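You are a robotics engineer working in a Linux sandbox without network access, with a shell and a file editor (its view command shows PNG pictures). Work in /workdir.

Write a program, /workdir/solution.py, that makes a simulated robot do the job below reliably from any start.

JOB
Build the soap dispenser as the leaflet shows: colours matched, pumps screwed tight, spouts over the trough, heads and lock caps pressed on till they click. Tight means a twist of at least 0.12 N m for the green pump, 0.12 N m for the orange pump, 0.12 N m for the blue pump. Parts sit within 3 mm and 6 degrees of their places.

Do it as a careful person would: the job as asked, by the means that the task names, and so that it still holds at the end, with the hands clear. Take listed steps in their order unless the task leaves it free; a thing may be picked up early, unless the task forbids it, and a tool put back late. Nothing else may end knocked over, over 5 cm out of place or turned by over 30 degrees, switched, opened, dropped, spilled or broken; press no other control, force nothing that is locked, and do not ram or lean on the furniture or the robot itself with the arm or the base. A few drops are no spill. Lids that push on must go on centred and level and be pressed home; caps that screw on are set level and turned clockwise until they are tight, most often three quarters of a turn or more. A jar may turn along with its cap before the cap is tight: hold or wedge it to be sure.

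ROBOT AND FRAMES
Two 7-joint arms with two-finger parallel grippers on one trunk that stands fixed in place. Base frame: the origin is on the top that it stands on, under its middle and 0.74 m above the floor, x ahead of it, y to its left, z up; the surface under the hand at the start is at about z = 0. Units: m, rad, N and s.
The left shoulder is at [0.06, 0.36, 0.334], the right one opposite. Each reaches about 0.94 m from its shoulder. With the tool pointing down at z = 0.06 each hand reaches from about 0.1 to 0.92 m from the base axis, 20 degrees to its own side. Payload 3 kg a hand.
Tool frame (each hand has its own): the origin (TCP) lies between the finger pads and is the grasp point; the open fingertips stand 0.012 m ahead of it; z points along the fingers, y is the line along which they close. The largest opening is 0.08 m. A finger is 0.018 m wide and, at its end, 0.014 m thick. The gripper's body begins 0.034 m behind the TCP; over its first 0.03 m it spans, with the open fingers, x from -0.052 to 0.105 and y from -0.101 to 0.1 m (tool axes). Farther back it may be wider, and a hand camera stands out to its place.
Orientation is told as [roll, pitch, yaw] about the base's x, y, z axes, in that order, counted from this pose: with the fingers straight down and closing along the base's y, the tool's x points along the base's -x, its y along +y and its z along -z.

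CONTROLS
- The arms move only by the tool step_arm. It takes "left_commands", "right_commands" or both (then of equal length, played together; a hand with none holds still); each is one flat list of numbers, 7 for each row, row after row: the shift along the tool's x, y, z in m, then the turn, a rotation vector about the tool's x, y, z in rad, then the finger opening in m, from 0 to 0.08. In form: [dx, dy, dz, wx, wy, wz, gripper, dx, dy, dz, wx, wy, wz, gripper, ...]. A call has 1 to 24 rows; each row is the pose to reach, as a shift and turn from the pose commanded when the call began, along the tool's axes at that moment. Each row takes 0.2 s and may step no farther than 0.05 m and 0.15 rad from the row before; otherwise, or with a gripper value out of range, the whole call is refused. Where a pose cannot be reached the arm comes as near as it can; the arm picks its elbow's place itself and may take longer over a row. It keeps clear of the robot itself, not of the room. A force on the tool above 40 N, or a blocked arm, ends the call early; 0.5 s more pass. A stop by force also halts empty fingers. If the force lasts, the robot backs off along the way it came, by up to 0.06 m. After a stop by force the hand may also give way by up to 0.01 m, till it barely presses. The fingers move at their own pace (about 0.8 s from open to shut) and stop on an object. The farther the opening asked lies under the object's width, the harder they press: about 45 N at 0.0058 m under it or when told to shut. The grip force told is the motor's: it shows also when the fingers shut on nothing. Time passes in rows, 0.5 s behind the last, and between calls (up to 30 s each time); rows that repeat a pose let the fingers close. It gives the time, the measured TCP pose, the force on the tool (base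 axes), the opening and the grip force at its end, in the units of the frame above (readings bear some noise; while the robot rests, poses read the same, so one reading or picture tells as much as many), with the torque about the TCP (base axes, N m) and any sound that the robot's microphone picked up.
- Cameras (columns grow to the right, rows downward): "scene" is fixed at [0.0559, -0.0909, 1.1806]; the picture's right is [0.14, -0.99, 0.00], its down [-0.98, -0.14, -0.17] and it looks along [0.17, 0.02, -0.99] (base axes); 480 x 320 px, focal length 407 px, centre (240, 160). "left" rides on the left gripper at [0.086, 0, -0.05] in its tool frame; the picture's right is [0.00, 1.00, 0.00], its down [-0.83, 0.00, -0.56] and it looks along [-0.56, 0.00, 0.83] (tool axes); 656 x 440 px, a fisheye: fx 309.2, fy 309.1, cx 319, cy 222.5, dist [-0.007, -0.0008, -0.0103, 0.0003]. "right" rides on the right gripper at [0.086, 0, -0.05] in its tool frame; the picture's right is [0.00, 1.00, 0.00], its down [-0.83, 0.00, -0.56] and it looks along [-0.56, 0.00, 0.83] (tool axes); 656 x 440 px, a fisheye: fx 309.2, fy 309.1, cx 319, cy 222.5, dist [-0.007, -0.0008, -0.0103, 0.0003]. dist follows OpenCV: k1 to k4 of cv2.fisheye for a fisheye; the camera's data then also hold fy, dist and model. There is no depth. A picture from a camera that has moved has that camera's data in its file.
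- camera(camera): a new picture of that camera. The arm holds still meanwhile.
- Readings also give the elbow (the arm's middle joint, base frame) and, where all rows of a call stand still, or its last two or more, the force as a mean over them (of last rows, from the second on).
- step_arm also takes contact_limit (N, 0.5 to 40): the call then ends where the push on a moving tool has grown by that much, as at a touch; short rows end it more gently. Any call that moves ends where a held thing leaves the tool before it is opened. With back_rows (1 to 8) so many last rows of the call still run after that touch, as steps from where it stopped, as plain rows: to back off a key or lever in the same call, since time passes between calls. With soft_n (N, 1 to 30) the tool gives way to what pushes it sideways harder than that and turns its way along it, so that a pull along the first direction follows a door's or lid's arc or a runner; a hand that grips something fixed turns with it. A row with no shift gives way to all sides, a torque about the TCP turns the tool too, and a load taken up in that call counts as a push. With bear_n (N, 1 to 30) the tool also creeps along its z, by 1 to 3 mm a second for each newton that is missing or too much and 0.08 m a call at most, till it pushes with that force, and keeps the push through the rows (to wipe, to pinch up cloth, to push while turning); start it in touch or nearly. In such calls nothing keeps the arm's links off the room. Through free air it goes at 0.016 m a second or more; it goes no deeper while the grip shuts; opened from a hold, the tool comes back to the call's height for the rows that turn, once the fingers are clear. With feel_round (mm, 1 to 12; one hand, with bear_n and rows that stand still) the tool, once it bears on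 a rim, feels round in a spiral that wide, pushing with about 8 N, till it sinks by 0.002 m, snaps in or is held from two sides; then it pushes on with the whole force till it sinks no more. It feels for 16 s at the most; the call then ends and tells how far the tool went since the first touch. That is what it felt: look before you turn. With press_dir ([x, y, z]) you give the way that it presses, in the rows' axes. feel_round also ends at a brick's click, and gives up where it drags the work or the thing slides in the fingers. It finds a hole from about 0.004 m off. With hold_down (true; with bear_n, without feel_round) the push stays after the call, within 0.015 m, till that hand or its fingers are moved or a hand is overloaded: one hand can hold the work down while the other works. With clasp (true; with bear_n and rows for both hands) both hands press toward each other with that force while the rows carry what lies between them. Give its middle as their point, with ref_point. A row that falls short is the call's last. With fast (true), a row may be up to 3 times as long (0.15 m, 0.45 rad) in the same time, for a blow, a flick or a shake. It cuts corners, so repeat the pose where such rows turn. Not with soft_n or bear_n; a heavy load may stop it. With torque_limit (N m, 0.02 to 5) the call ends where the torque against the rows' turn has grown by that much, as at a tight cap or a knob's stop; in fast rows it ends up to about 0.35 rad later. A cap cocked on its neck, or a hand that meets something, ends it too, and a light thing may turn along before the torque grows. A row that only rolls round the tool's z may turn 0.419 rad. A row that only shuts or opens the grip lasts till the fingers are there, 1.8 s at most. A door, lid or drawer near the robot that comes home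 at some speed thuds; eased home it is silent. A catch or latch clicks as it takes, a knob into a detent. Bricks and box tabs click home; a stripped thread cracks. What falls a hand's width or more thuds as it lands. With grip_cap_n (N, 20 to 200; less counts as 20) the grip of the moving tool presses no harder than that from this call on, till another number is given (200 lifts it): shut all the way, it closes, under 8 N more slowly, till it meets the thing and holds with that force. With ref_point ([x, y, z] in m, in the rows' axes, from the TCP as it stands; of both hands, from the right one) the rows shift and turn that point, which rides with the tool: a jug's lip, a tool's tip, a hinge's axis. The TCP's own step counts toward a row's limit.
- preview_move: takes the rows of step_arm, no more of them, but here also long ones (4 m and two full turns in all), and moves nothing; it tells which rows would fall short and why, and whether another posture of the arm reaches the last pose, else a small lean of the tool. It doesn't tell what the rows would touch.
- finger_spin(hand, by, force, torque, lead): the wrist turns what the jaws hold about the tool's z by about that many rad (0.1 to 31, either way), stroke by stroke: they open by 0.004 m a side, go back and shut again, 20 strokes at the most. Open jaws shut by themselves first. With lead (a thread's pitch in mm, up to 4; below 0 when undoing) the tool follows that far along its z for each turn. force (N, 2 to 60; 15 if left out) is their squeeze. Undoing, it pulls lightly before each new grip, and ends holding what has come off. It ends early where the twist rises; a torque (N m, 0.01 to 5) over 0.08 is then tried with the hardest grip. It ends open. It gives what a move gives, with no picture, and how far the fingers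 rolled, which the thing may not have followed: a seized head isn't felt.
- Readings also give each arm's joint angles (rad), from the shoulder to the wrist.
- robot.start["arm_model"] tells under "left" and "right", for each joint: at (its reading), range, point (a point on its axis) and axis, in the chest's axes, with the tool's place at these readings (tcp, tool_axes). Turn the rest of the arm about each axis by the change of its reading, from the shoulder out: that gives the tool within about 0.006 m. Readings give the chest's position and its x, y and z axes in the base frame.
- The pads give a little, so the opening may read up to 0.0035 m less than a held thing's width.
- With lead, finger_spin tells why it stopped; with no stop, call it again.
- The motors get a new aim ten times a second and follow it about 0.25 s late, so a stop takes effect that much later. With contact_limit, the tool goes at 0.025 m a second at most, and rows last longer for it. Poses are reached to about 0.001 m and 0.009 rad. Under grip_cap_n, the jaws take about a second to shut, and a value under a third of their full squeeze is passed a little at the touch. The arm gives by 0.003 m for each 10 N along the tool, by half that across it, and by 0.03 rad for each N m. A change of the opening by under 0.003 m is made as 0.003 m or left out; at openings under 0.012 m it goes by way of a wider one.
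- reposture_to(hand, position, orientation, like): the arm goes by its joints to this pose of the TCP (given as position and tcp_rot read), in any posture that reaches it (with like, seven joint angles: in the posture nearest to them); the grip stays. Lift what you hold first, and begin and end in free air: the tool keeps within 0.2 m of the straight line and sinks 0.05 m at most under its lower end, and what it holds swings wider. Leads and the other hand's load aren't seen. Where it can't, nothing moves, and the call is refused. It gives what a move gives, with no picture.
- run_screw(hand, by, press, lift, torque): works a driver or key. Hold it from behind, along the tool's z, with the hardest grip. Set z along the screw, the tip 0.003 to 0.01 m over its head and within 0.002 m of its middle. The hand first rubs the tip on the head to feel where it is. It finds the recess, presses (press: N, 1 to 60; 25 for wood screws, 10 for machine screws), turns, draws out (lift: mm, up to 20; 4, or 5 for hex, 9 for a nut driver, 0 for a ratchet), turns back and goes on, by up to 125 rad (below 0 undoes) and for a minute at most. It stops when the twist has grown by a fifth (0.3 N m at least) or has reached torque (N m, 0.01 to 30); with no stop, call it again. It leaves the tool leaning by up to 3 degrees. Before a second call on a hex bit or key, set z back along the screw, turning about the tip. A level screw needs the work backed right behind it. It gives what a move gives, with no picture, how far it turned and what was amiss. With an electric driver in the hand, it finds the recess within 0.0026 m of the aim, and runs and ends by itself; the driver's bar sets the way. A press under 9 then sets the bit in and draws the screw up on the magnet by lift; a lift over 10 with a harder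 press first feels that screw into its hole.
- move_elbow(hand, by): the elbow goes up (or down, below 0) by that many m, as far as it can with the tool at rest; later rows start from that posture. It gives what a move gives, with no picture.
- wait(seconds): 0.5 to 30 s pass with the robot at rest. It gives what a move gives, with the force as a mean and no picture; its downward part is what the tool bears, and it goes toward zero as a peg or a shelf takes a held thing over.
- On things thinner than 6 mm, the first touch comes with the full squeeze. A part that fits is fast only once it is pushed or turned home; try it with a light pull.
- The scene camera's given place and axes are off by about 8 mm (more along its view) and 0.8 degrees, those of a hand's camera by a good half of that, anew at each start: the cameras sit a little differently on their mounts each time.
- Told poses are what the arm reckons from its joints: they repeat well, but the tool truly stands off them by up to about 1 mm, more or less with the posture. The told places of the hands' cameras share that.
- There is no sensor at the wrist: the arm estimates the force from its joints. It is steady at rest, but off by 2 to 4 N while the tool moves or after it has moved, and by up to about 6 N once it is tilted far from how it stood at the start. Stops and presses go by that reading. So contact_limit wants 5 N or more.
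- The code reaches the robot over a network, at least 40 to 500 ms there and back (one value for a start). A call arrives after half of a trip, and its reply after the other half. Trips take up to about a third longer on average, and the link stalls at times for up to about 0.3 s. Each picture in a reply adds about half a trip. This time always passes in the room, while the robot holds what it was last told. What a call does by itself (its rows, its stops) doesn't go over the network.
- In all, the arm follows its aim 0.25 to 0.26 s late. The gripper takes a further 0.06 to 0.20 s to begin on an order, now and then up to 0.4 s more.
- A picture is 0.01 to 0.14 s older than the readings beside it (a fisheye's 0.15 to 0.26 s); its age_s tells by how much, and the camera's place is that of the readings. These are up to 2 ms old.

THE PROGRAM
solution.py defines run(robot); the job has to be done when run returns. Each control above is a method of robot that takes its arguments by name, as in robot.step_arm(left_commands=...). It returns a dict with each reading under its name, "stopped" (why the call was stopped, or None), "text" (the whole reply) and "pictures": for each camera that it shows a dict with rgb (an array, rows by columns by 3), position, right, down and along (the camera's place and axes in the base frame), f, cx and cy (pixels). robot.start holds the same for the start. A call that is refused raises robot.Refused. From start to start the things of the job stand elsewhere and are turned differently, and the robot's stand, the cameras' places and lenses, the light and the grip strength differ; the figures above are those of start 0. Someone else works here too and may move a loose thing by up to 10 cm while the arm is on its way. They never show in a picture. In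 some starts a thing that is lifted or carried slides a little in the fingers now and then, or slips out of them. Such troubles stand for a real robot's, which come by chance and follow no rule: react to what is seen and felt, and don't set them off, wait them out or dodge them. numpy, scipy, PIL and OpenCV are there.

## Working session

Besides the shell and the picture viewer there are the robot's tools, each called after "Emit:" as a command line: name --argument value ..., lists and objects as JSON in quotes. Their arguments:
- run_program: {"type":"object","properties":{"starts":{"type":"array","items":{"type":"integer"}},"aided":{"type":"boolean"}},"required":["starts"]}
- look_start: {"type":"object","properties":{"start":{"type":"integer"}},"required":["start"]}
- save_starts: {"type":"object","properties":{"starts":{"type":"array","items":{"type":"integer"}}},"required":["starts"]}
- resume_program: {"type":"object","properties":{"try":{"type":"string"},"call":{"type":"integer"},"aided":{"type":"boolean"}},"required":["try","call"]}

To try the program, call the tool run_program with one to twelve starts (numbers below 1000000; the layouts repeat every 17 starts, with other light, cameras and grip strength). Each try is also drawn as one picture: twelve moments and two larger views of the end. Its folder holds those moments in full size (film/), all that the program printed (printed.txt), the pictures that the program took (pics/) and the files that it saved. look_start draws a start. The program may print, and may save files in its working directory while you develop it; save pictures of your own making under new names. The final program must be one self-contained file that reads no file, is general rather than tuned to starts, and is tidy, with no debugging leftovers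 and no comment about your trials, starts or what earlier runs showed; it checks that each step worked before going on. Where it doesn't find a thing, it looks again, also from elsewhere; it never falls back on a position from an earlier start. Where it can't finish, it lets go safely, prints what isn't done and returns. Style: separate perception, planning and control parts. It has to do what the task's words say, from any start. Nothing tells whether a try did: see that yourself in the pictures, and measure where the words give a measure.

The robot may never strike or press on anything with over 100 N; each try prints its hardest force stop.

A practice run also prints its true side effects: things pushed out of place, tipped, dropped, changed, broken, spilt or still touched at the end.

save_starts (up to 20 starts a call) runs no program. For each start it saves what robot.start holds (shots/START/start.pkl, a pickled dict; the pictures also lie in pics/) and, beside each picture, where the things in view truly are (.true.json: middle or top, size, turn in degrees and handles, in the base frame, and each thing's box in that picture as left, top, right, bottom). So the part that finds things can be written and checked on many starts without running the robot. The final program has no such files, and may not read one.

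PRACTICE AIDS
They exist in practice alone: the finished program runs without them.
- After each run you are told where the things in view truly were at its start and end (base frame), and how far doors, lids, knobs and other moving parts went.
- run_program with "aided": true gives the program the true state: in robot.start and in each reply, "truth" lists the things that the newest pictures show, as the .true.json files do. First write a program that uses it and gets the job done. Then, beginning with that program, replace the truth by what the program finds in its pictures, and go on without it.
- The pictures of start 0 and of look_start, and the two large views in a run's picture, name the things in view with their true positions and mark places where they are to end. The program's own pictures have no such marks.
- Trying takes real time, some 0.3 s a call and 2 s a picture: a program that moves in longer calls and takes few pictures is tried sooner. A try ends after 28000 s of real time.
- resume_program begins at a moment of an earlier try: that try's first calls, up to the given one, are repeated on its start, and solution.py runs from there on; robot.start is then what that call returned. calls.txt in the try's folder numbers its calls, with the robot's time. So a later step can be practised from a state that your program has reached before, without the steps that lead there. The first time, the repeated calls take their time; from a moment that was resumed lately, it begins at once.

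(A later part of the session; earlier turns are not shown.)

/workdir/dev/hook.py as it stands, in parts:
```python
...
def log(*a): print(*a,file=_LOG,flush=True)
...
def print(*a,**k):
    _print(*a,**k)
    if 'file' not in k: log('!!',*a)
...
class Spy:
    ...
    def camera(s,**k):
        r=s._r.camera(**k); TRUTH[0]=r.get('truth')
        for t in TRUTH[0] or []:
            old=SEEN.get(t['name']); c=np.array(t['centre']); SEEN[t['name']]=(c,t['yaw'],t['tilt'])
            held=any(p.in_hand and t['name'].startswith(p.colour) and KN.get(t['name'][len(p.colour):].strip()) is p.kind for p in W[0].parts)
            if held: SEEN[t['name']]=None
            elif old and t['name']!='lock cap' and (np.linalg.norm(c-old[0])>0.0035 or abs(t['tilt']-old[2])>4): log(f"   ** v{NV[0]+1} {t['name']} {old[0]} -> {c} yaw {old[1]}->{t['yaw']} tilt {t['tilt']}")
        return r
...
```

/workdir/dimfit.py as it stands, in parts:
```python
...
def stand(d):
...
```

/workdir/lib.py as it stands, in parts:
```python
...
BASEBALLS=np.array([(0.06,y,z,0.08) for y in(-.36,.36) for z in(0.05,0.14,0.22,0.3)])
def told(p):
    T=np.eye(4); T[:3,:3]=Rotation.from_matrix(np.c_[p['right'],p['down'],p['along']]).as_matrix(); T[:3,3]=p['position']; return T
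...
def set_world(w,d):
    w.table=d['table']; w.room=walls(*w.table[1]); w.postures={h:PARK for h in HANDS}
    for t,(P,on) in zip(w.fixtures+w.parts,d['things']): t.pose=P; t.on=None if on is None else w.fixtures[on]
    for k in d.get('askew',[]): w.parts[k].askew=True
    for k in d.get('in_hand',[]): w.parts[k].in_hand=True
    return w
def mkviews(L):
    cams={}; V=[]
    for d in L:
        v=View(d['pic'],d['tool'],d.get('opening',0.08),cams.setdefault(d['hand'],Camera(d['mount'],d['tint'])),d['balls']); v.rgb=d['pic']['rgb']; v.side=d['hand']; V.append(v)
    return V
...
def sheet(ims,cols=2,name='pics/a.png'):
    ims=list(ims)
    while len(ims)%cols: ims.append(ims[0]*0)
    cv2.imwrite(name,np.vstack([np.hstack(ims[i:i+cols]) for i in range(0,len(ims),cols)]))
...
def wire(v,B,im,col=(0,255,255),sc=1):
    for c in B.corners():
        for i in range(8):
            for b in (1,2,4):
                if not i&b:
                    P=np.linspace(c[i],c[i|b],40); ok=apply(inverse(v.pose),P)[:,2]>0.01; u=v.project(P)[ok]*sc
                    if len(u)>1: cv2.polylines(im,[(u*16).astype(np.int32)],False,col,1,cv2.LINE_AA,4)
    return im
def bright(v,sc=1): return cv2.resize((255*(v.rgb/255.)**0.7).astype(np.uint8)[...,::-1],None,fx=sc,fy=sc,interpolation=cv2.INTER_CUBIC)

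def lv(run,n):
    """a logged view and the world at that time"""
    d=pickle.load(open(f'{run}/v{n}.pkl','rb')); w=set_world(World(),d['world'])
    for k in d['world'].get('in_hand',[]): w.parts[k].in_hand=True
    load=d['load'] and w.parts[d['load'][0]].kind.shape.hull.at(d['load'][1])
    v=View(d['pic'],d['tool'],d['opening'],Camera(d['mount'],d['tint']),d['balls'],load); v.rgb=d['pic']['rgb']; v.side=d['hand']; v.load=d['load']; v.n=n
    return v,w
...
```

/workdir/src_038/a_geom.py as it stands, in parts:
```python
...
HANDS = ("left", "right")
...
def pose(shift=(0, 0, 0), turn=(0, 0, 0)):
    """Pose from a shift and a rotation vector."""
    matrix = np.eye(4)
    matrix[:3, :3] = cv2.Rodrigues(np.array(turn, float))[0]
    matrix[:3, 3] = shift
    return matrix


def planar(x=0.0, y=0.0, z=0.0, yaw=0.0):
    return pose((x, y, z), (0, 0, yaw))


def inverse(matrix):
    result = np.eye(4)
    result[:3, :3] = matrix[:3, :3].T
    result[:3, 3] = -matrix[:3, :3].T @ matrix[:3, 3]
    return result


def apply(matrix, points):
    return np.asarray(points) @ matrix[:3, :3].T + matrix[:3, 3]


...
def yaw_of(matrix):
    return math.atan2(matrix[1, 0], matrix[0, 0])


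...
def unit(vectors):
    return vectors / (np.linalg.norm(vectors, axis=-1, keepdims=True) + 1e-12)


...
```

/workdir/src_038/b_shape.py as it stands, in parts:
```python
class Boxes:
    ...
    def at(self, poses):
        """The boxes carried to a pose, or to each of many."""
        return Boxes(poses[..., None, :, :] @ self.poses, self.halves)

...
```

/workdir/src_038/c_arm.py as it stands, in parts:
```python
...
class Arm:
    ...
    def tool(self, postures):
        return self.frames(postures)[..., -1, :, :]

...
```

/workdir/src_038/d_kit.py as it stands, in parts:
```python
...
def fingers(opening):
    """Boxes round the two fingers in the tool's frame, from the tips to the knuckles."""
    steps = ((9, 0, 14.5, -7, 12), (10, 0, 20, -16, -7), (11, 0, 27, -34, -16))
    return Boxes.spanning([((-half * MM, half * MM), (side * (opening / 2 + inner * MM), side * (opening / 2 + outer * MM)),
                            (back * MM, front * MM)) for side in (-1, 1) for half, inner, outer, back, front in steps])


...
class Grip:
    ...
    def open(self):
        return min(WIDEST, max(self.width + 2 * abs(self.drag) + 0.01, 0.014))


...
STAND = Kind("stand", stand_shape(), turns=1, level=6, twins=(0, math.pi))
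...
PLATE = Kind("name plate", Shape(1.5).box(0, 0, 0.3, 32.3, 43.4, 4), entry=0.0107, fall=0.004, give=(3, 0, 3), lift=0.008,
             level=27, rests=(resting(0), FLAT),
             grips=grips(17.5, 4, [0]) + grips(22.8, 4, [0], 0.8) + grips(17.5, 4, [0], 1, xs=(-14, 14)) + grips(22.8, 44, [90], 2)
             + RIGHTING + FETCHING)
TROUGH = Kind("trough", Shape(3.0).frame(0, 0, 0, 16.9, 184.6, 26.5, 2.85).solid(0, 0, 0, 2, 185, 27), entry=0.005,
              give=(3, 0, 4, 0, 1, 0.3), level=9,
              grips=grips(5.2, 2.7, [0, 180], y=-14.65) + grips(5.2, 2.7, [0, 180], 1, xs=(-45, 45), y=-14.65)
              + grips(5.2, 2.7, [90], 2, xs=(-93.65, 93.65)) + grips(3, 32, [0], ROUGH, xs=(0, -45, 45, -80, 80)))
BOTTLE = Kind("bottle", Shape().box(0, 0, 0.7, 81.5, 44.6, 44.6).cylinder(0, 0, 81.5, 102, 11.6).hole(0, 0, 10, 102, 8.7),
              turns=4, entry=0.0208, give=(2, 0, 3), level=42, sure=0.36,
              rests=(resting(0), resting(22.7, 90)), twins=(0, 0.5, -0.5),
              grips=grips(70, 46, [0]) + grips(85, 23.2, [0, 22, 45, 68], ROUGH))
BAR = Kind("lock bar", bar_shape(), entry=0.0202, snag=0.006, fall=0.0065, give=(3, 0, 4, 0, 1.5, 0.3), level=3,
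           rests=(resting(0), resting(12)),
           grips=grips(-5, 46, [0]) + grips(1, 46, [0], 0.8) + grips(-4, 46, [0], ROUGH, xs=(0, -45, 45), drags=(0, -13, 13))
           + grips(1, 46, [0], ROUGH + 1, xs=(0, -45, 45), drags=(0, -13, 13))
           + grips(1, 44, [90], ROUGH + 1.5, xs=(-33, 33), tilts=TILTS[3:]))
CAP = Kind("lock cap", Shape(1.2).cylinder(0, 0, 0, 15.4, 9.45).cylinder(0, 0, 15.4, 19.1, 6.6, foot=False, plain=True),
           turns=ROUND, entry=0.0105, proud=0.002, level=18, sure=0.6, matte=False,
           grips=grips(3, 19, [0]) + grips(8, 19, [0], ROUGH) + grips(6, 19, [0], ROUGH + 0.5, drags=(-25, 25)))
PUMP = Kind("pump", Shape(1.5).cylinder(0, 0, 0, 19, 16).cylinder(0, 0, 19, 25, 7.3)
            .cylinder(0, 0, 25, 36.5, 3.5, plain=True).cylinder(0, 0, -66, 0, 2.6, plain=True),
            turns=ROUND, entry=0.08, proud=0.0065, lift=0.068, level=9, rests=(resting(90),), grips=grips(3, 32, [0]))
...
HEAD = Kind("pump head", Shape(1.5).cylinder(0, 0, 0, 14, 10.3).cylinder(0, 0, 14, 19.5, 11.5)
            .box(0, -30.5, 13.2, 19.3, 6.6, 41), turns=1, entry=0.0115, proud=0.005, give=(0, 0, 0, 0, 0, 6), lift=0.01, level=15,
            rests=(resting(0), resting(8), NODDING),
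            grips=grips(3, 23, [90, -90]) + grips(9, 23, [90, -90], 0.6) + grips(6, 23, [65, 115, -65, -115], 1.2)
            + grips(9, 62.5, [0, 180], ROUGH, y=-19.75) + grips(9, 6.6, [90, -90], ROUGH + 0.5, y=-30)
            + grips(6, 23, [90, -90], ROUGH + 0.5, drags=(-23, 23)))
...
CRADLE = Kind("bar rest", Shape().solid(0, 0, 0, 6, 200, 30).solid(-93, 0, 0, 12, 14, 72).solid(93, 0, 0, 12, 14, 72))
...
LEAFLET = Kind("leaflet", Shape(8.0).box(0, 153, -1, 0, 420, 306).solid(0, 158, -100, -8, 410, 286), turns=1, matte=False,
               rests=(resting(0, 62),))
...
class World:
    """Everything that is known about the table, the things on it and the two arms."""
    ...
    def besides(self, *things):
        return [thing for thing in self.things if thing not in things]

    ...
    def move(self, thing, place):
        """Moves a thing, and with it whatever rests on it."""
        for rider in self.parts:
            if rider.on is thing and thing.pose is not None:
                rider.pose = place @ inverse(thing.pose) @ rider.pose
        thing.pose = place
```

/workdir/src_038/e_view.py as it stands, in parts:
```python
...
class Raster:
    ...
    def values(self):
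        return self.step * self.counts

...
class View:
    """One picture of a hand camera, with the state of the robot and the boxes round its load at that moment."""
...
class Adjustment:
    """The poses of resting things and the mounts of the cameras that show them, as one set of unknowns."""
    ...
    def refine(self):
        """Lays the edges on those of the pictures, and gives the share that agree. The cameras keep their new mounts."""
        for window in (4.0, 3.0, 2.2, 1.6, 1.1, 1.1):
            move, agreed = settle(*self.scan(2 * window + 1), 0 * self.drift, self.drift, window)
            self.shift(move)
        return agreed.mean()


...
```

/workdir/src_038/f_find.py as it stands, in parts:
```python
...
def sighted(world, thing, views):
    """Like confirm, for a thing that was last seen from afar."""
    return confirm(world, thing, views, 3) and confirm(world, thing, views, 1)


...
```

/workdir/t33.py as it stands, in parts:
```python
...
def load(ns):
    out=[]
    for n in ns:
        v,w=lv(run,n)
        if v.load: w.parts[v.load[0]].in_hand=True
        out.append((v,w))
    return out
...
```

```bash
cd /workdir && cat > t91.py <<'EOF'
# last known true tilts
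import pickle,glob,sys,re
for r in sorted(glob.glob(f'runs/{sys.argv[1]}')):
    fs=sorted(glob.glob(r+'/v*.pkl'),key=lambda f:int(re.findall(r'v(\d+)\.pkl',f)[0])); H={}
    for f in fs:
        for t in pickle.load(open(f,'rb')).get('truth') or []:
            if 'plate' in t['name'] and 'holder' not in t['name'] and abs(t['centre'][2]-0.026)<0.0015:
                h=H.setdefault(t['name'][:5],[])
                if not h or h[-1][1]!=t['tilt']: h.append((re.findall(r'v(\d+)\.pkl',f)[0],t['tilt']))
    print(r[-2:],' | '.join(k+' '+' '.join(f'{n}:{t}' for n,t in h) for k,h in H.items()))
EOF
python t91.py '038_*'; python t91.py '037_*'; grep -h "^cal\|^adjust" runs/038_start71/log.txt runs/038_start66/log.txt runs/038_start72/log.txt
```

```text
63 green 44:0 | orang 51:0 | blue  58:0
64 green 44:0 | orang 51:1 76:0 | blue  76:1 110:0 168:1 170:0
65 green 44:6 83:7 | orang 51:0 | blue  76:0
66 green 60:1 67:0 | orang 67:1 74:0 | blue  74:0
67 green 46:0 | orang 53:0 | blue  60:0
68 green 44:7 106:8 | orang 51:0 | blue  58:1 65:0
69 green 51:4
70 green 44:0 | orang 51:0 | blue  58:0
71 green 51:0 | orang 58:4 144:1 145:0 | blue  81:9 131:0 137:1 144:0
72 green 39:0 | orang 46:0 | blue  78:0
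73 green 39:5 101:8 | orang 46:0 | blue  53:1 60:0 270:1
74 green 39:0 | orang 69:0 | blue  76:0
51 green 57:0 | orang 62:6 82:7 | blue  67:0
52 
53 green 44:1 50:0 | orang 50:1 55:0 | blue  55:0
54 green 66:0 | orang 71:0
55 green 47:0 | orang 52:0 | blue  57:0
56 
57 green 39:0 | orang 44:1 55:0 | blue  55:0
58 green 44:0 | orang 49:1 74:0 | blue  74:1 79:0
59 green 39:0 | orang 44:0 | blue  49:1 54:0
60 orang 319:1 324:0 | blue  500:1 505:0
61 green 44:0 | blue  54:0
62 green 163:0 | orang 168:0 | blue  173:5 209:6 239:7 245:8
cal 8 0.81 [2.8 5.0 -2.1|0.3 0.2 0.9]
cal 8 0.8 [0.3 -0.8 -6.6|-0.1 -0.5 -0.2]
adjust 0.76 [2.0 -0.3 0.0|-0.1 -0.1 -0.1] [-0.1 0.9 0.6|0.1 0.0 -0.1]
cal 8 0.86 [-0.9 7.8 -5.8|0.0 0.3 0.4]
cal 8 0.86 [-2.1 1.3 5.0|0.1 -0.2 -0.6]
adjust 0.8 [-0.3 1.1 1.4|0.2 -0.1 -0.1] [-0.0 0.6 1.3|0.1 0.0 0.1]
cal 8 0.76 [2.0 -0.0 2.0|0.1 -0.1 -0.6]
cal 8 0.81 [0.4 0.7 -7.2|0.3 0.1 0.2]
adjust 0.75 [0.3 1.8 2.0|0.3 -0.2 0.5] [-1.1 -1.1 2.7|-0.1 0.2 -0.8]
```

```bash
cd /workdir && for d in runs/038_start*/ runs/037_start{51,62,55,57,58}/; do grep -h "take .*plate\|^   seated\|^   touch\|inseat" $d/log.txt | grep -B3 "inseat.*plate" | grep -v "^--" | awk -v d=${d: -3:2} '/take/{g=$7" "$8" "$9} /touch/{t=$2" "$3" "$4" "$7} /seated/{s=$2" "$3" "$4" "$5" "$6} /inseat/{print d,$2,$3,g,t,"|",s,"|",$(NF-4),$(NF-3),$(NF-2),$NF}'; done | sed 's/left/l/;s/right/r/' | cut -c1-150
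```

```text
63 v46 green plate l grip#0 [-0.3 -0.3 3.4|0.1 short=0.004 | [-0.3 -0.3 3.4|0.1 -0.1 -0.2] | T[-0.6, -0.1, -0.2] tilt0/0
63 v53 orange plate l grip#41 [0.7 0.3 -0.5|-0.0 short=0 | [0.7 0.3 -0.5|-0.0 0.2 -0.2] | T[0.9, -0.1, -0.2] tilt0/0
63 v60 blue plate r grip#3 [-0.4 -0.5 4.2|-0.1 short=0.004 | [-0.4 -0.5 4.2|-0.1 0.1 0.1] | T[0.3, -0.9, -0.2] tilt0/0
64 v46 green plate l grip#4 [0.6 0.3 9.6|0.1 short=0.004 | [-0.3 0.1 3.7|0.1 -0.0 0.3] | T[0.0, 0.4, -0.2] tilt0/0
64 v53 orange plate l grip#2 [-0.2 -0.0 4.5|-0.2 short=0.004 | [-0.2 -0.0 4.5|-0.2 0.1 -0.0] | T[0.1, -0.7, -0.2] tilt1/0
64 v78 blue plate l grip#36 [0.3 -0.4 -0.5|-0.2 short=0 | [0.3 -0.4 -0.5|-0.2 0.0 -0.0] | T[0.1, -0.1, -0.2] tilt1/0
65 v46 green plate r grip#40 [-0.4 -0.0 12.5|0.1 short=0 | [0.4 -3.9 1.4|-0.1 0.0 -1.4] | T[0.9, -1.8, -0.2] tilt6/0
65 v53 orange plate l grip#1 [0.1 -0.3 4.0|0.0 short=0.004 | [0.1 -0.3 4.0|0.0 -0.1 0.2] | T[-0.1, -0.4, -0.2] tilt0/0
65 v78 blue plate l grip#5 [0.1 -0.5 4.0|0.2 short=0.004 | [0.1 -0.5 4.0|0.2 -0.2 0.1] | T[-1.3, -0.8, -0.2] tilt0/0
66 v62 green plate l grip#45 [-0.1 -0.3 -0.1|-0.2 short=0 | [-0.1 -0.3 -0.1|-0.2 0.1 -0.1] | T[0.2, 1.0, -0.2] tilt1/0
66 v69 orange plate l grip#30 [-0.1 0.2 3.7|-0.0 short=0.004 | [-0.1 0.2 3.7|-0.0 0.1 0.0] | T[-0.7, -1.4, -0.2] tilt1/0
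66 v76 blue plate r grip#1 [0.2 0.0 4.2|-0.1 short=0.004 | [0.2 0.0 4.2|-0.1 -0.1 -0.2] | T[-0.7, 0.1, -0.2] tilt0/0
67 v48 green plate l grip#32 [0.0 0.2 3.9|-0.1 short=0.004 | [0.0 0.2 3.9|-0.1 -0.0 -0.1] | T[-1.0, -1.0, -0.2] tilt0/0
67 v55 orange plate l grip#4 [-0.4 0.2 4.6|-0.1 short=0.004 | [-0.4 0.2 4.6|-0.1 0.2 -0.2] | T[-0.7, 0.2, -0.2] tilt0/0
67 v62 blue plate l grip#2 [0.1 -0.3 10.1|-0.2 short=0.004 | [-1.3 0.3 3.4|-0.8 0.3 -0.3] | T[-0.2, 0.8, -0.2] tilt0/0
68 v46 green plate r grip#18 [0.2 -0.3 4.0|0.0 short=0.004 | [0.2 -0.3 4.0|0.0 -0.1 0.1] | T[-0.5, 1.4, -0.2] tilt7/0
68 v53 orange plate r grip#1 [-0.4 -0.0 3.6|0.3 short=0.004 | [-0.4 -0.0 3.6|0.3 -0.0 -0.0] | T[-1.7, -0.3, -0.2] tilt0/0
68 v60 blue plate r grip#3 [-0.1 0.1 9.1|0.4 short=0.004 | [-1.1 0.6 4.0|0.4 0.1 0.0] | T[-1.6, 0.0, -0.2] tilt1/0
69 v52 green plate l grip#-1 [-0.1 -0.1 10.1|-0.0 short=0 | [-1.9 -0.7 0.3|0.4 0.3 -0.3] | T[-2.0, -0.2, -0.2] tilt4/0
69 v59 orange plate l grip#43 [0.4 -0.4 8.9|-0.1 short=0 | [-2.5 -7.7 0.7|-1.0 0.3 -0.4] | T[-0.8, -15.2, -8.2] tilt112/0
70 v46 green plate r grip#0 [0.3 -0.1 3.4|-0.2 short=0.004 | [0.3 -0.1 3.4|-0.2 0.0 -0.2] | T[0.0, -0.5, -0.2] tilt0/0
70 v53 orange plate r grip#0 [-0.1 0.0 3.5|0.1 short=0.004 | [-0.1 0.0 3.5|0.1 0.2 0.0] | T[-0.2, -0.3, -0.2] tilt0/0
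70 v60 blue plate l grip#38 [0.3 0.8 -0.9|-0.0 short=0 | [0.3 0.8 -0.9|-0.0 0.1 0.1] | T[0.9, -1.0, -0.2] tilt0/0
71 v53 green plate l grip#0 [0.3 0.7 9.0|-0.1 short=0.004 | [-0.1 -1.2 3.1|0.4 0.1 0.1] | T[0.6, -1.3, -0.2] tilt0/0
71 v60 orange plate l grip#0 [0.6 -1.1 4.7|0.1 short=0.004 | [0.6 -1.1 4.7|0.1 -0.0 -0.0] | T[-1.5, -3.3, -0.2] tilt4/0
71 v139 blue plate l grip#2 [0.2 -0.0 6.4|-0.0 short=0.004 | [3.8 -2.3 3.3|0.4 -1.0 0.1] | T[1.6, -1.8, -0.2] tilt1/0
72 v41 green plate r grip#3 [0.0 -0.1 8.9|0.1 short=0.004 | [-0.7 -0.5 3.7|0.1 0.1 -0.0] | T[-0.4, -1.0, -0.2] tilt0/0
72 v48 orange plate r grip#0 [0.0 0.0 4.7|0.0 short=0.004 | [0.0 0.0 4.7|0.0 0.0 0.2] | T[0.6, -0.4, -0.2] tilt0/0
72 v73 orange plate l grip#0 [0.5 0.3 3.3|-0.0 short=0.004 | [0.5 0.3 3.3|-0.0 -0.0 0.1] | T[-0.5, 1.0, -0.2] tilt0/0
72 v80 blue plate r grip#0 [-0.3 0.0 3.6|-0.0 short=0.004 | [-0.3 0.0 3.6|-0.0 -0.0 -0.2] | T[0.6, -0.2, -0.2] tilt0/0
73 v41 green plate r grip#0 [-0.3 -0.0 9.8|0.0 short=0.004 | [-1.2 -0.1 3.9|0.8 0.2 0.1] | T[-1.9, 1.0, -0.2] tilt5/0
73 v48 orange plate r grip#4 [-0.2 -0.1 3.9|-0.0 short=0.004 | [-0.2 -0.1 3.9|-0.0 -0.0 -0.1] | T[0.1, -0.0, -0.2] tilt0/0
73 v55 blue plate l grip#38 [0.7 -0.4 12.5|-0.2 short=0 | [1.6 -1.1 2.5|0.0 -0.2 -0.2] | T[0.9, -1.6, -0.2] tilt1/0
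74 v41 green plate l grip#2 [0.0 0.1 3.9|-0.1 short=0.004 | [0.0 0.1 3.9|-0.1 0.0 0.1] | T[1.2, 0.1, -0.2] tilt0/0
74 v71 orange plate l grip#1 [-0.2 -0.2 4.3|0.1 short=0.004 | [-0.2 -0.2 4.3|0.1 0.0 -0.0] | T[0.7, 0.1, -0.2] tilt0/0
74 v78 blue plate l grip#1 [-0.1 -0.2 4.0|-0.1 short=0.004 | [-0.1 -0.2 4.0|-0.1 -0.1 -0.1] | T[-0.4, 0.3, -0.2] tilt0/0
51 v57 green plate l grip#3 [0.1 0.5 8.5|0.2 short=0.004 | [-0.5 -0.6 4.5|0.8 0.1 0.8] | T[-0.6, -0.5, -0.2] tilt0/0
51 v62 orange plate l grip#2 [0.1 0.2 11.0|-0.0 short=0.004 | [-4.8 -0.3 4.1|2.4 0.1 0.2] | T[-1.0, 1.8, -0.2] tilt6/0
51 v67 blue plate r grip#2 [0.0 0.5 4.3|-0.1 short=0.004 | [0.0 0.5 4.3|-0.1 -0.3 -0.1] | T[0.3, 0.1, -0.2] tilt0/0
62 v163 green plate r grip#2 [0.1 0.0 3.6|-0.1 short=0.004 | [0.1 0.0 3.6|-0.1 0.1 0.0] | T[1.2, 0.3, -0.2] tilt0/0
62 v168 orange plate r grip#28 [0.1 -0.3 4.0|-0.3 short=0.004 | [0.1 -0.3 4.0|-0.3 0.3 0.1] | T[-0.0, 0.2, -0.2] tilt0/0
62 v173 blue plate l grip#38 [0.3 0.3 9.0|-0.0 short=0 | [0.6 1.2 -0.9|0.1 -0.1 -0.2] | T[0.3, 1.4, -0.2] tilt5/0
55 v47 green plate l grip#1 [-0.3 0.1 4.1|-0.0 short=0.004 | [-0.3 0.1 4.1|-0.0 0.1 0.1] | T[1.1, -1.5, -0.2] tilt0/0
55 v52 orange plate r grip#0 [-0.3 -0.1 4.8|-0.1 short=0.004 | [-0.3 -0.1 4.8|-0.1 0.2 -0.1] | T[0.1, -0.3, -0.2] tilt0/0
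55 v57 blue plate r grip#2 [-0.4 -0.0 7.5|-0.1 short=0.004 | [2.8 0.4 4.1|0.6 0.7 0.3] | T[0.6, 0.1, -0.2] tilt0/0
57 v39 green plate l grip#2 [0.3 0.2 8.6|-0.0 short=0.004 | [0.0 -0.7 2.7|-0.9 -0.2 -0.6] | T[1.4, -0.1, -0.2] tilt0/0
57 v44 orange plate l grip#2 [-0.2 -0.1 4.3|-0.0 short=0.004 | [-0.2 -0.1 4.3|-0.0 0.2 0.1] | T[-0.3, 0.1, -0.2] tilt1/0
57 v55 blue plate l grip#1 [-0.7 0.3 3.5|-0.0 short=0.004 | [-0.7 0.3 3.5|-0.0 0.2 0.0] | T[0.3, -0.4, -0.2] tilt0/0
58 v44 green plate r grip#0 [-0.2 -0.2 4.1|-0.0 short=0.004 | [-0.2 -0.2 4.1|-0.0 -0.2 -0.0] | T[0.3, 0.1, -0.2] tilt0/0
58 v49 orange plate r grip#1 [0.1 0.0 4.0|0.1 short=0.004 | [0.1 0.0 4.0|0.1 0.3 0.2] | T[-0.1, 0.1, -0.2] tilt1/0
58 v74 blue plate l grip#45 [0.6 -0.2 0.8|-0.2 short=0 | [0.6 -0.2 0.8|-0.2 -0.1 0.0] | T[0.7, -1.8, -0.2] tilt1/0
```

```bash
cd /workdir && cat t27.py | head -20; grep -n "stand\|^==\|^!!" runs/038_start71/log.txt | sed -n 1,60p | cut -c1-150
```

```text
from lib import *
run=sys.argv[1]; ims=[]
for a in sys.argv[2:]:
    n,k=a.split(':')[:2]; half=int(a.split(':')[2]) if a.count(':')>1 else 70
    v,w=lv(run,int(n)); 
    p=w.parts[int(k.strip('g'))]; P=w.goal(p) if k.endswith('g') else p.pose
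    ims.append(crop(v,apply(P,p.kind.shape.outline.poses[0,:3,3]),half,400,a,[(EdgeScan(p,P,v,w.besides(p),2).points,(255,0,255))]))
sheet(ims,4)
6:== t=167.8 cpu=102 take lock cap right grip#34 5.7+1.4+0.3 RELAY [460.0 -750.0 0.0|0.0 0.0 -75.0]
14:== t=215.4 cpu=114 take lock cap left grip#-1 4.6+1.0+0.3 RELAY [540.0 250.0 0.0|-0.0 -0.0 -120.0]
33:== t=280.9 cpu=124 take blue pump head right grip#-1 5.2+1.0+0.2 RELAY [380.0 -750.0 0.0|0.0 0.0 -45.0]
61:== t=347.0 cpu=130 take green name plate left grip#0 0.0+0.5+0.3 
74:     fit v49 stand 3.0 [-0.4 1.2 -0.1|0.0 0.0 0.1] 0.79/609
75:     fit v49 stand 1.0 [-0.0 0.0 -0.0|0.0 0.0 -0.0] 0.79/609
76:       stand True T[-0.3, -0.7, 0.5] yaw0.4 tilt0/0
80:     fit v50 stand 1.0 [-0.5 0.1 0.7|0.0 0.0 -0.1] 0.62/354
81:       stand True T[0.1, -0.9, 0.5] yaw0.5 tilt0/0
89:== t=405.4 cpu=136 take orange name plate left grip#0 0.0+0.5+0.3 
103:     fit v56 stand 3.0 [-0.2 -3.5 0.2|0.0 0.0 -0.0] 0.88/668
104:     fit v56 stand 1.0 [-0.0 -0.0 0.2|0.0 0.0 0.0] 0.87/668
105:       stand True T[0.4, 2.6, 0.5] yaw0.5 tilt0/0
109:     fit v57 stand 1.0 [0.4 -0.1 0.4|0.0 0.0 0.0] 0.67/445
110:       stand True T[-0.0, 2.8, 0.5] yaw0.5 tilt0/0
116:!! orange name plate: the orange name plate did not stay as it was put
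117:== t=461.0 recover False
121:== t=527.0 cpu=199 take blue name plate right grip#45 2.2+0.5+0.8 RELAY [180.0 170.0 0.0|-0.0 -0.0 -135.0]
140:!! blue name plate: the blue name plate did not stay as it was put
141:== t=604.4 recover False
145:== t=676.9 cpu=247 take blue name plate right grip#63 4.5+0.3+0.9 RELAY [540.0 -710.0 2.0|84.9 35.2 35.2]
152:!! blue name plate: the fingers missed it
153:== t=722.3 recover True
157:== t=804.1 cpu=296 take blue name plate right grip#54 4.0+0.5+0.3 RELAY [540.0 -710.0 2.0|-41.8 100.8 -100.8]
176:== t=879.2 cpu=330 take blue name plate right grip#45 2.2+1.1+0.7 RELAY [180.0 170.0 0.0|-0.0 -0.0 -135.0]
184:!! blue name plate: the right arm finds no free path
185:== t=945.2 recover False
186:     fit v128 stand 3.0 [-0.1 0.4 0.4|0.0 0.0 0.1] 0.65/2937
200:== t=1028.4 cpu=405 take blue name plate left grip#2 0.3+1.5+0.6 
214:     fit v135 stand 3.0 [-1.3 1.1 -0.4|0.0 0.0 -0.2] 0.84/503
215:     fit v135 stand 1.0 [-0.0 0.0 -0.4|0.0 0.0 -0.0] 0.85/503
216:       stand True T[0.7, -1.1, 0.5] yaw0.7 tilt0/0
220:     fit v136 stand 1.0 [-0.2 0.2 0.5|0.0 0.0 0.2] 0.62/491
221:       stand True T[0.8, -1.3, 0.5] yaw0.5 tilt0/0
228:== t=1124.7 cpu=411 take trough left grip#10 0.3+0.3+0.7 
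239:     fit v142 stand 3.0 [0.9 -3.8 -0.3|0.0 0.0 -0.2] 0.83/189
240:     fit v142 stand 1.0 [0.0 0.0 -0.3|0.0 0.0 0.0] 0.81/189
241:       stand True T[-0.1, 2.5, 0.5] yaw0.7 tilt0/0
245:     fit v143 stand 1.0 [0.3 -0.7 1.1|0.0 0.0 -0.1] 0.45/416
246:       stand True T[-0.4, 3.1, 0.5] yaw0.9 tilt0/0
254:!! trough: the trough did not stay as it was put
255:== t=1191.9 recover False
259:== t=1258.7 cpu=433 take trough left grip#28 1.3+0.2+0.3 
270:     fit v166 stand 3.0 [-1.8 -1.7 -0.0|0.0 0.0 -0.2] 0.79/204
271:     fit v166 stand 1.0 [-0.0 -0.0 -0.0|0.0 0.0 -0.0] 0.79/204
272:       stand True T[0.6, 1.5, 0.5] yaw0.6 tilt0/0
276:     fit v167 stand 1.0 [0.7 -0.7 1.0|0.0 0.0 0.0] 0.60/442
277:       stand True T[-0.0, 2.2, 0.5] yaw0.6 tilt0/0
285:!! trough: the trough did not stay as it was put
286:== t=1336.3 recover True
290:== t=1409.8 cpu=457 take green bottle left grip#0 0.0+0.1+0.1 
301:     fit v191 stand 3.0 [-1.4 0.4 0.4|0.0 0.0 -0.4] 0.82/402
302:     fit v191 stand 1.0 [0.0 -0.0 0.4|0.0 0.0 -0.0] 0.81/402
303:       stand True T[0.6, -0.2, 0.5] yaw0.7 tilt0/0
307:     fit v192 stand 1.0 [1.3 -0.7 -0.5|0.0 0.0 0.0] 0.59/366
308:       stand True T[-0.7, 0.5, 0.5] yaw0.7 tilt0/0
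315:== t=1469.0 cpu=458 take orange bottle left grip#0 0.0+0.1+0.1 
326:     fit v196 stand 3.0 [-1.3 1.1 1.0|0.0 0.0 -0.2] 0.80/676
327:     fit v196 stand 1.0 [-0.0 0.0 1.0|0.0 0.0 0.0] 0.79/676
328:       stand True T[0.6, -0.6, 0.5] yaw0.9 tilt0/0
```

```bash
cd /workdir && cat > t92.py <<'EOF'
# stand error of close looks in the tool's frame
from lib import *
import re
for r in sorted(glob.glob(f'runs/{sys.argv[1]}')):
    L=open(r+'/log.txt').read().split('\n'); E={'left':[],'right':[]}
    for a,b in zip(L,L[1:]):
        m=re.match(r'\s+fit v(\d+) stand 1.0',a); k=re.match(r'\s+stand True T\[(.*?)\] yaw(\S+)',b)
        if m and k:
            d=pickle.load(open(f'{r}/v{m[1]}.pkl','rb')); S=d['world']['things'][0][0]; e=S[:3,:3]@np.array(eval(k[1])); e[2]=0
            y=unit(d['tool'][:3,1]*(1,1,0)); x=np.cross((0,0,1),y); E[d['hand']].append((e@x,e@y,*e[:2],float(k[2])))
    out=r[-2:]
    for h,e in E.items():
        if len(e)>3: e=np.array(e); out+=f' | {h} n={len(e):2d} tool {e[:,:2].mean(0).round(1)} sd {e[:,:2].std(0).round(1)} base {e[:,2:4].mean(0).round(1)} yaw {e[:,4].mean():.1f}'
    print(out,' '.join(l[:90] for l in L if l.startswith('adjust'))[11:])
EOF
python t92.py '038_*'; python t92.py '037_*'
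```

```text
63 | left n=21 tool [0.6 0.2] sd [0.6 1.1] base [0.5 0.7] yaw 0.3 | right n=14 tool [-0.8  0. ] sd [0.5 1.1] base [0.7 0.9] yaw 0.3  [-0.3 0.7 1.0|0.1 0.0 -0.2] [-0.3 -0.8 1.3|-0.1 -0.0 0.2]
64 | left n=20 tool [ 0.3 -0.7] sd [0.5 0.5] base [0.1 0.5] yaw -0.1 | right n=16 tool [0.1 0.2] sd [0.4 0.6] base [-0.1  0.1] yaw -0.2  [0.6 -0.4 1.1|-0.0 -0.1 -0.2] [-0.5 0.1 0.6|0.0 0.0 -0.1]
65 | left n= 6 tool [ 0.9 -0.3] sd [0.5 1. ] base [ 0.8 -0.2] yaw 0.0 | right n= 6 tool [ 0.6 -0.4] sd [0.4 0.3] base [ 0.3 -0.7] yaw -0.1  [0.9 0.5 0.9|0.1 -0.1 0.1] [-0.1 0.5 1.1|0.1 0.0 -0.0]
66 | left n=28 tool [ 0.6 -0.1] sd [0.7 1.1] base [0.  0.5] yaw 0.3 | right n=12 tool [ 0.1 -0.3] sd [0.8 0.5] base [ 0.4 -0. ] yaw 0.2 [-0.3 1.1 1.4|0.2 -0.1 -0.1] [-0.0 0.6 1.3|0.1 0.0 0.1]
67 | left n=14 tool [ 0.5 -0.2] sd [0.6 0.6] base [-0.6  0.1] yaw -0.0 | right n=25 tool [ 0.3 -1.6] sd [0.8 0.5] base [ 1.7 -0.1] yaw 0.1  [-0.2 1.0 -0.4|0.2 0.1 -0.1] [1.4 0.8 0.8|0.1 -0.2 0.3]
68 | left n=20 tool [-0.1  0.6] sd [0.9 1.8] base [ 1.2 -0. ] yaw 0.2 | right n=16 tool [ 0.8 -0.1] sd [0.6 0.4] base [ 0.2 -0.8] yaw -0.1  [-1.9 -0.6 0.7|-0.1 0.4 -0.8] [-0.2 -0.0 1.0|0.0 0.0 0.3]
69 | left n= 4 tool [ 0.3 -1.5] sd [0.6 0.6] base [0.6 0.5] yaw -0.1  [0.4 -0.2 2.4|-0.2 0.2 -0.2] [0.0 0.5 0.2|0.1 0.0 -0.4]
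70 | left n=18 tool [ 0.4 -0.4] sd [0.6 0.5] base [-0.5 -0.1] yaw -0.1 | right n=18 tool [0.9 0.1] sd [0.5 0.4] base [-0.1 -0.7] yaw -0.1  [-0.0 1.0 1.0|0.2 0.0 0.0] [0.1 0.5 1.2|0.1 -0.1 0.1]
71 | left n=25 tool [-0.4 -1.2] sd [0.8 0.9] base [ 0.3 -0.5] yaw 0.6 | right n=13 tool [ 0.2 -0.3] sd [0.6 0.2] base [-0.2 -0.4] yaw 0.4  [2.0 -0.3 0.0|-0.1 -0.1 -0.1] [-0.1 0.9 0.6|0.1 0.0 -0.1]
72 | left n=19 tool [0.8 0.5] sd [0.9 0.6] base [ 0.2 -0.4] yaw 0.1 | right n=18 tool [-0.1  0.3] sd [0.5 1. ] base [-0.3  0.4] yaw 0.2  [0.3 1.8 2.0|0.3 -0.2 0.5] [-1.1 -1.1 2.7|-0.1 0.2 -0.8]
73 | left n=21 tool [ 1.2 -0.7] sd [0.6 0.4] base [-1.2  0.3] yaw 0.1 | right n=20 tool [0.2 0.4] sd [0.5 0.7] base [-0.2  0.7] yaw 0.2  [-0.0 1.2 1.0|0.1 0.0 -0.0] [-0.4 -0.2 0.6|-0.0 -0.0 -0.1]
74 | left n=18 tool [ 0.3 -0.5] sd [0.3 1. ] base [-0.8  0. ] yaw 0.0 | right n=18 tool [ 0.  -0.2] sd [0.4 0.7] base [ 0.2 -0.1] yaw 0.1  [1.0 0.2 0.3|0.1 -0.1 -0.0] [0.0 -0.4 1.1|-0.1 -0.0 -0.0]
51 | left n=14 tool [-0.5 -0. ] sd [0.6 0.8] base [ 0.6 -0.5] yaw -0.1 
52 
53 | left n=14 tool [-0.4 -0.2] sd [0.5 0.7] base [ 0.  -0.6] yaw 0.0 | right n=15 tool [ 0.  -0.1] sd [0.7 0.4] base [0.1 0. ] yaw -0.1 
54 | left n= 4 tool [0.7 0.4] sd [0.4 0.5] base [0.5 0.7] yaw 0.9 
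55 | left n=19 tool [-0.4 -0.8] sd [0.4 0.9] base [-0.7  0.1] yaw 0.5 | right n=16 tool [0.  0.4] sd [0.5 1.1] base [-0.5 -0.1] yaw 0.1 
56 
57 | left n=18 tool [ 0.4 -0.1] sd [0.7 0.6] base [-0.1  0.4] yaw 0.6 | right n=17 tool [ 0.  -0.5] sd [0.5 0.6] base [ 0.6 -0.2] yaw 0.4 
58 | left n=18 tool [0.1 0.1] sd [0.6 0.5] base [0.2 0. ] yaw 0.3 | right n=19 tool [-0.   0.3] sd [0.5 0.6] base [-0.7 -0.3] yaw 0.3 
59 | left n=16 tool [-0.2  0.2] sd [0.7 0.5] base [ 0.  -0.3] yaw 0.0 
60 | left n=14 tool [-0.3  0. ] sd [0.5 0.4] base [0.1 0. ] yaw 0.1 | right n= 4 tool [ 0.8 -1.1] sd [0.3 0.2] base [ 1.  -0.9] yaw -0.3 
61 | left n=21 tool [-0.8  0.1] sd [0.6 0.4] base [-0.3 -0.8] yaw -0.1 | right n=14 tool [ 0.  -0.6] sd [0.3 0.3] base [ 0.1 -0.4] yaw 0.1 
62 | left n=24 tool [-0.3  0.1] sd [0.3 0.5] base [-0.  0.] yaw 0.4 | right n=18 tool [-0.2 -0.4] sd [0.4 0.9] base [0.3 0.2] yaw 0.5 
```

```bash
cd /workdir && ls runs/038_start71/pics | head -8; python - <<'EOF'
import json,glob
f=sorted(glob.glob('/workdir/runs/038_start71/pics/*.json')); print(len(f), f[3:5]); print({k:v for k,v in json.load(open(f[4])).items()})
import pickle
d=pickle.load(open('/workdir/runs/038_start71/v56.pkl','rb')); print(d['truth'][0], d['n'])
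print([v['n'] for v in pickle.load(open('/workdir/runs/038_start71/locate1.pkl','rb'))['views']])
EOF
ls runs/038_start71/pics | sed -n '1,140p' | grep png | tr '\n' ' ' | cut -c1-900
```

```text
000_left.json
000_left.png
000_right.json
000_right.png
000_scene.json
000_scene.png
008_left.json
008_left.png
258 ['/workdir/runs/038_start71/pics/008_left.json', '/workdir/runs/038_start71/pics/012_left.json']
{'position': [0.2948, 0.3605, 0.7049], 'right': [0.0018, 1.0, 0.0038], 'down': [0.8273, -0.0037, 0.5618], 'along': [0.5618, 0.0021, -0.8273], 'f': 309.2, 'cx': 319.0, 'cy': 222.5, 'fy': 309.1, 'dist': [-0.007, -0.0008, -0.0103, 0.0003], 'model': 'fisheye', 'age_s': 0.198}
{'name': 'dispenser stand', 'centre': [0.282, -0.279, 0.054], 'size': [0.252, 0.121, 0.107], 'yaw': -93.0, 'tilt': 0, 'foot_top_z': [0.0, 0.107]} 56
[21, 22, 23, 24, 25, 26, 27, 28, 29, 30, 31, 32, 33, 34]
000_left.png 000_right.png 000_scene.png 008_left.png 012_left.png 015_right.png 019_right.png 024_left.png 028_left.png 031_left.png 035_left.png 038_left.png 042_left.png 045_left.png 049_left.png 057_right.png 063_right.png 067_right.png 072_right.png 076_right.png 081_right.png 086_right.png 091_right.png 093_left.png 096_right.png 1001_left.png 1008_left.png 1011_left.png 1020_left.png 1025_left.png 1029_left.png 102_left.png 1037_left.png 1041_left.png 1050_left.png 1057_right.png 105_left.png 1061_right.png 1069_right.png 1072_right.png 1079_right.png 1085_left.png 108_right.png 112_right.png 1140_right.png 1144_right.png 1151_right.png 1154_right.png 1163_right.png 1169_left.png 117_left.png 122_left.png 1233_right.png 1237_right.png 1244_right.png 1247_right.png 1253_right.png 1259_left.png 125_left.png 131_right.png 1325_right.png 1329_right.png 1337_right.png 1340_right.png 13
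```

```bash
cd /workdir && cat > t93.py <<'EOF'
# calibration variants, judged by the sideways error of close looks (stand against the held part)
from lib import *
import re,json
def picviews(r,ns,cams):
    fs=sorted((f for f in glob.glob(r+'/pics/*.json') if '/000_' not in f),key=lambda f:int(f.split('/')[-1].split('_')[0]))
    V=[]
    for n in ns:
        p=json.load(open(fs[n-1])); p['rgb']=cv2.imread(fs[n-1][:-4]+'png')[...,::-1].copy(); h=fs[n-1].split('_')[-1][:-5]
        v=View(p,told(p)@inverse(cams[h].told),0.08,cams[h],BASEBALLS); v.side=h; v.rgb=p['rgb']; V.append(v)
    return V
def load(r):
    d=pickle.load(open(r+'/locate1.pkl','rb')); w=set_world(World(),d['after']); V=mkviews(d['views']); cams={v.side:v.camera for v in V}
    fs=sorted((f for f in glob.glob(r+'/pics/*.json') if '/000_' not in f),key=lambda f:int(f.split('/')[-1].split('_')[0]))
    for x in d['views'][:2]: cams[x['hand']].told=inverse(x['tool'])@told(json.load(open(fs[x['n']-1])))
    return w,V,picviews(r,range(5,d['views'][0]['n']),cams),cams
NAMES={PLATE:'name plate',BOTTLE:'square bottle',PUMP:'pump',CAP:'lock cap',TROUGH:'drip trough',HEAD:'pump head',BAR:'lock bar'}
MID={STAND:(0,0,.0535),BOTTLE:(0,0,.051),PLATE:(0,0,.016),BAR:(0,0,.003),TROUGH:(0,0,.0085),PUMP:(0,0,-.0146),HEAD:(0,-.0205,.01),CAP:(0,0,.0097)}
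def looks(r):
    L=open(r+'/log.txt').read(); out=[]
    for n in re.findall(r'hand v(\d+)[^\n]*\n\s+fit v\d+ stand 1.0',L):
        v,w=lv(r,int(n)); d=pickle.load(open(f'{r}/v{n}.pkl','rb')); p=w.parts[v.load[0]]; P=apply(v.tool@v.load[1],MID[p.kind])
        T=[np.array(t['centre']) for t in d['truth'] if t['name']==(p.colour+' '+NAMES[p.kind]).strip()]; S=[t for t in d['truth'] if t['name']=='dispenser stand']
        if T and S and p.kind is not HEAD:
            e=min(T,key=lambda c:np.linalg.norm(c-P))-P
            if np.linalg.norm(e)<0.006: out.append((v,w,e,np.array(S[0]['centre'])))
    return out
def judge(LK,cams):
    E={h:[] for h in HANDS}
    for v,w,e,S in LK:
        v.camera.mount=cams[v.side].mount; s0=w.stand.pose; w.move(w.stand,planar(*S[:2],0,yaw_of(s0)))
        ok=sighted(w,w.stand,[v]); y=unit(v.tool[:3,1]*(1,1,0))
        if ok: E[v.side].append(1000*(S-w.stand.pose[:3,3]-e)@y)
        w.move(w.stand,s0)
    return {h:(np.mean(e),np.std(e),len(e)) if e else (0,0,0) for h,e in E.items()}
if __name__=='__main__':
  for r in sys.argv[1:]:
    r='runs/'+r; w,V,C,cams=load(r); LK=looks(r); M0={h:c.mount for h,c in cams.items()}; out=r[-2:]
    marks=[t for t in w.things if t.kind not in (LEAFLET,CRADLE,PLATE,CAP)]
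    for name,views,things in (('cal',None,None),('survey',V,marks),('joint',V+C,marks),('calall',C,marks)):
        for h in cams: cams[h].mount=M0[h]
        t=time.time()
        if views: Adjustment(things,views,w.besides(*things)).refine()
        t=time.time()-t; J=judge(LK,cams); out+=f' | {name} {t:.0f}s '+' '.join(f'{m:+.1f}({s:.1f})' for m,s,n in J.values())
    print(out,flush=True)
EOF
(timeout 570 python t93.py 038_start71 038_start67 038_start68 038_start66 > /tmp/a.txt 2>&1 & timeout 570 python t93.py 038_start73 038_start72 038_start64 038_start74 > /tmp/b.txt 2>&1; wait); cat /tmp/a.txt /tmp/b.txt
```

```text
71 | cal 0s +0.4(0.7) -0.8(0.5) | survey 4s -1.5(0.7) -0.8(0.5) | joint 15s -0.3(0.6) -0.6(0.5) | calall 14s -0.6(0.7) -0.6(0.4)
67 | cal 0s -0.1(0.4) -0.3(0.7) | survey 4s -0.1(0.3) -1.1(0.5) | joint 14s -0.2(0.4) -1.0(0.5) | calall 9s -0.2(0.4) -0.8(0.5)
68 | cal 0s -1.0(1.0) -0.3(0.5) | survey 7s +0.1(0.7) -0.2(0.3) | joint 17s +0.3(1.6) -0.3(0.3) | calall 12s +0.2(1.6) -0.4(0.2)
66 | cal 0s +0.0(0.6) -0.6(0.3) | survey 7s +0.6(0.5) -0.6(0.4) | joint 17s -0.2(0.9) -0.7(0.4) | calall 11s -0.3(0.9) -0.7(0.5)
73 | cal 0s +0.0(0.5) -0.4(0.3) | survey 5s -0.1(0.5) +0.1(0.3) | joint 14s -0.2(0.4) -0.2(0.3) | calall 11s +0.2(0.4) -0.3(0.2)
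72 | cal 0s +0.1(0.8) -0.2(0.9) | survey 5s +0.2(0.4) +0.2(0.3) | joint 16s -0.5(0.5) -0.4(0.3) | calall 11s -0.7(0.6) -0.3(0.3)
64 | cal 0s -0.1(0.2) -0.3(0.3) | survey 7s -0.5(0.2) +0.1(0.4) | joint 17s +0.1(0.3) -0.1(0.4) | calall 11s +0.1(0.3) -0.2(0.3)
74 | cal 0s -0.2(0.7) -0.4(1.0) | survey 5s -0.9(0.7) -0.9(0.5) | joint 17s -0.4(0.7) -0.6(1.2) | calall 11s -0.2(0.6) -0.5(1.2)
```

```bash
cd /workdir && cat > t94.py <<'EOF'
from t93 import *
ims=[]
for r,h in (('71','left'),('67','right')):
    w,V,C,cams=load('runs/038_start'+r); A=[v for v in V+C if v.side==h]
    m=np.median([v.rgb for v in A],0).astype(np.uint8); v=A[0]; v.rgb=m
    ims.append(wire(v,fingers(0.08).at(v.tool),bright(v),(0,255,255)))
v,w=lv('runs/038_start71',57); ims.append(bright(v))
v,w=lv('runs/038_start67',44); ims.append(bright(v))
sheet(ims,2)
EOF
python t94.py
```

```text
(no output)
```

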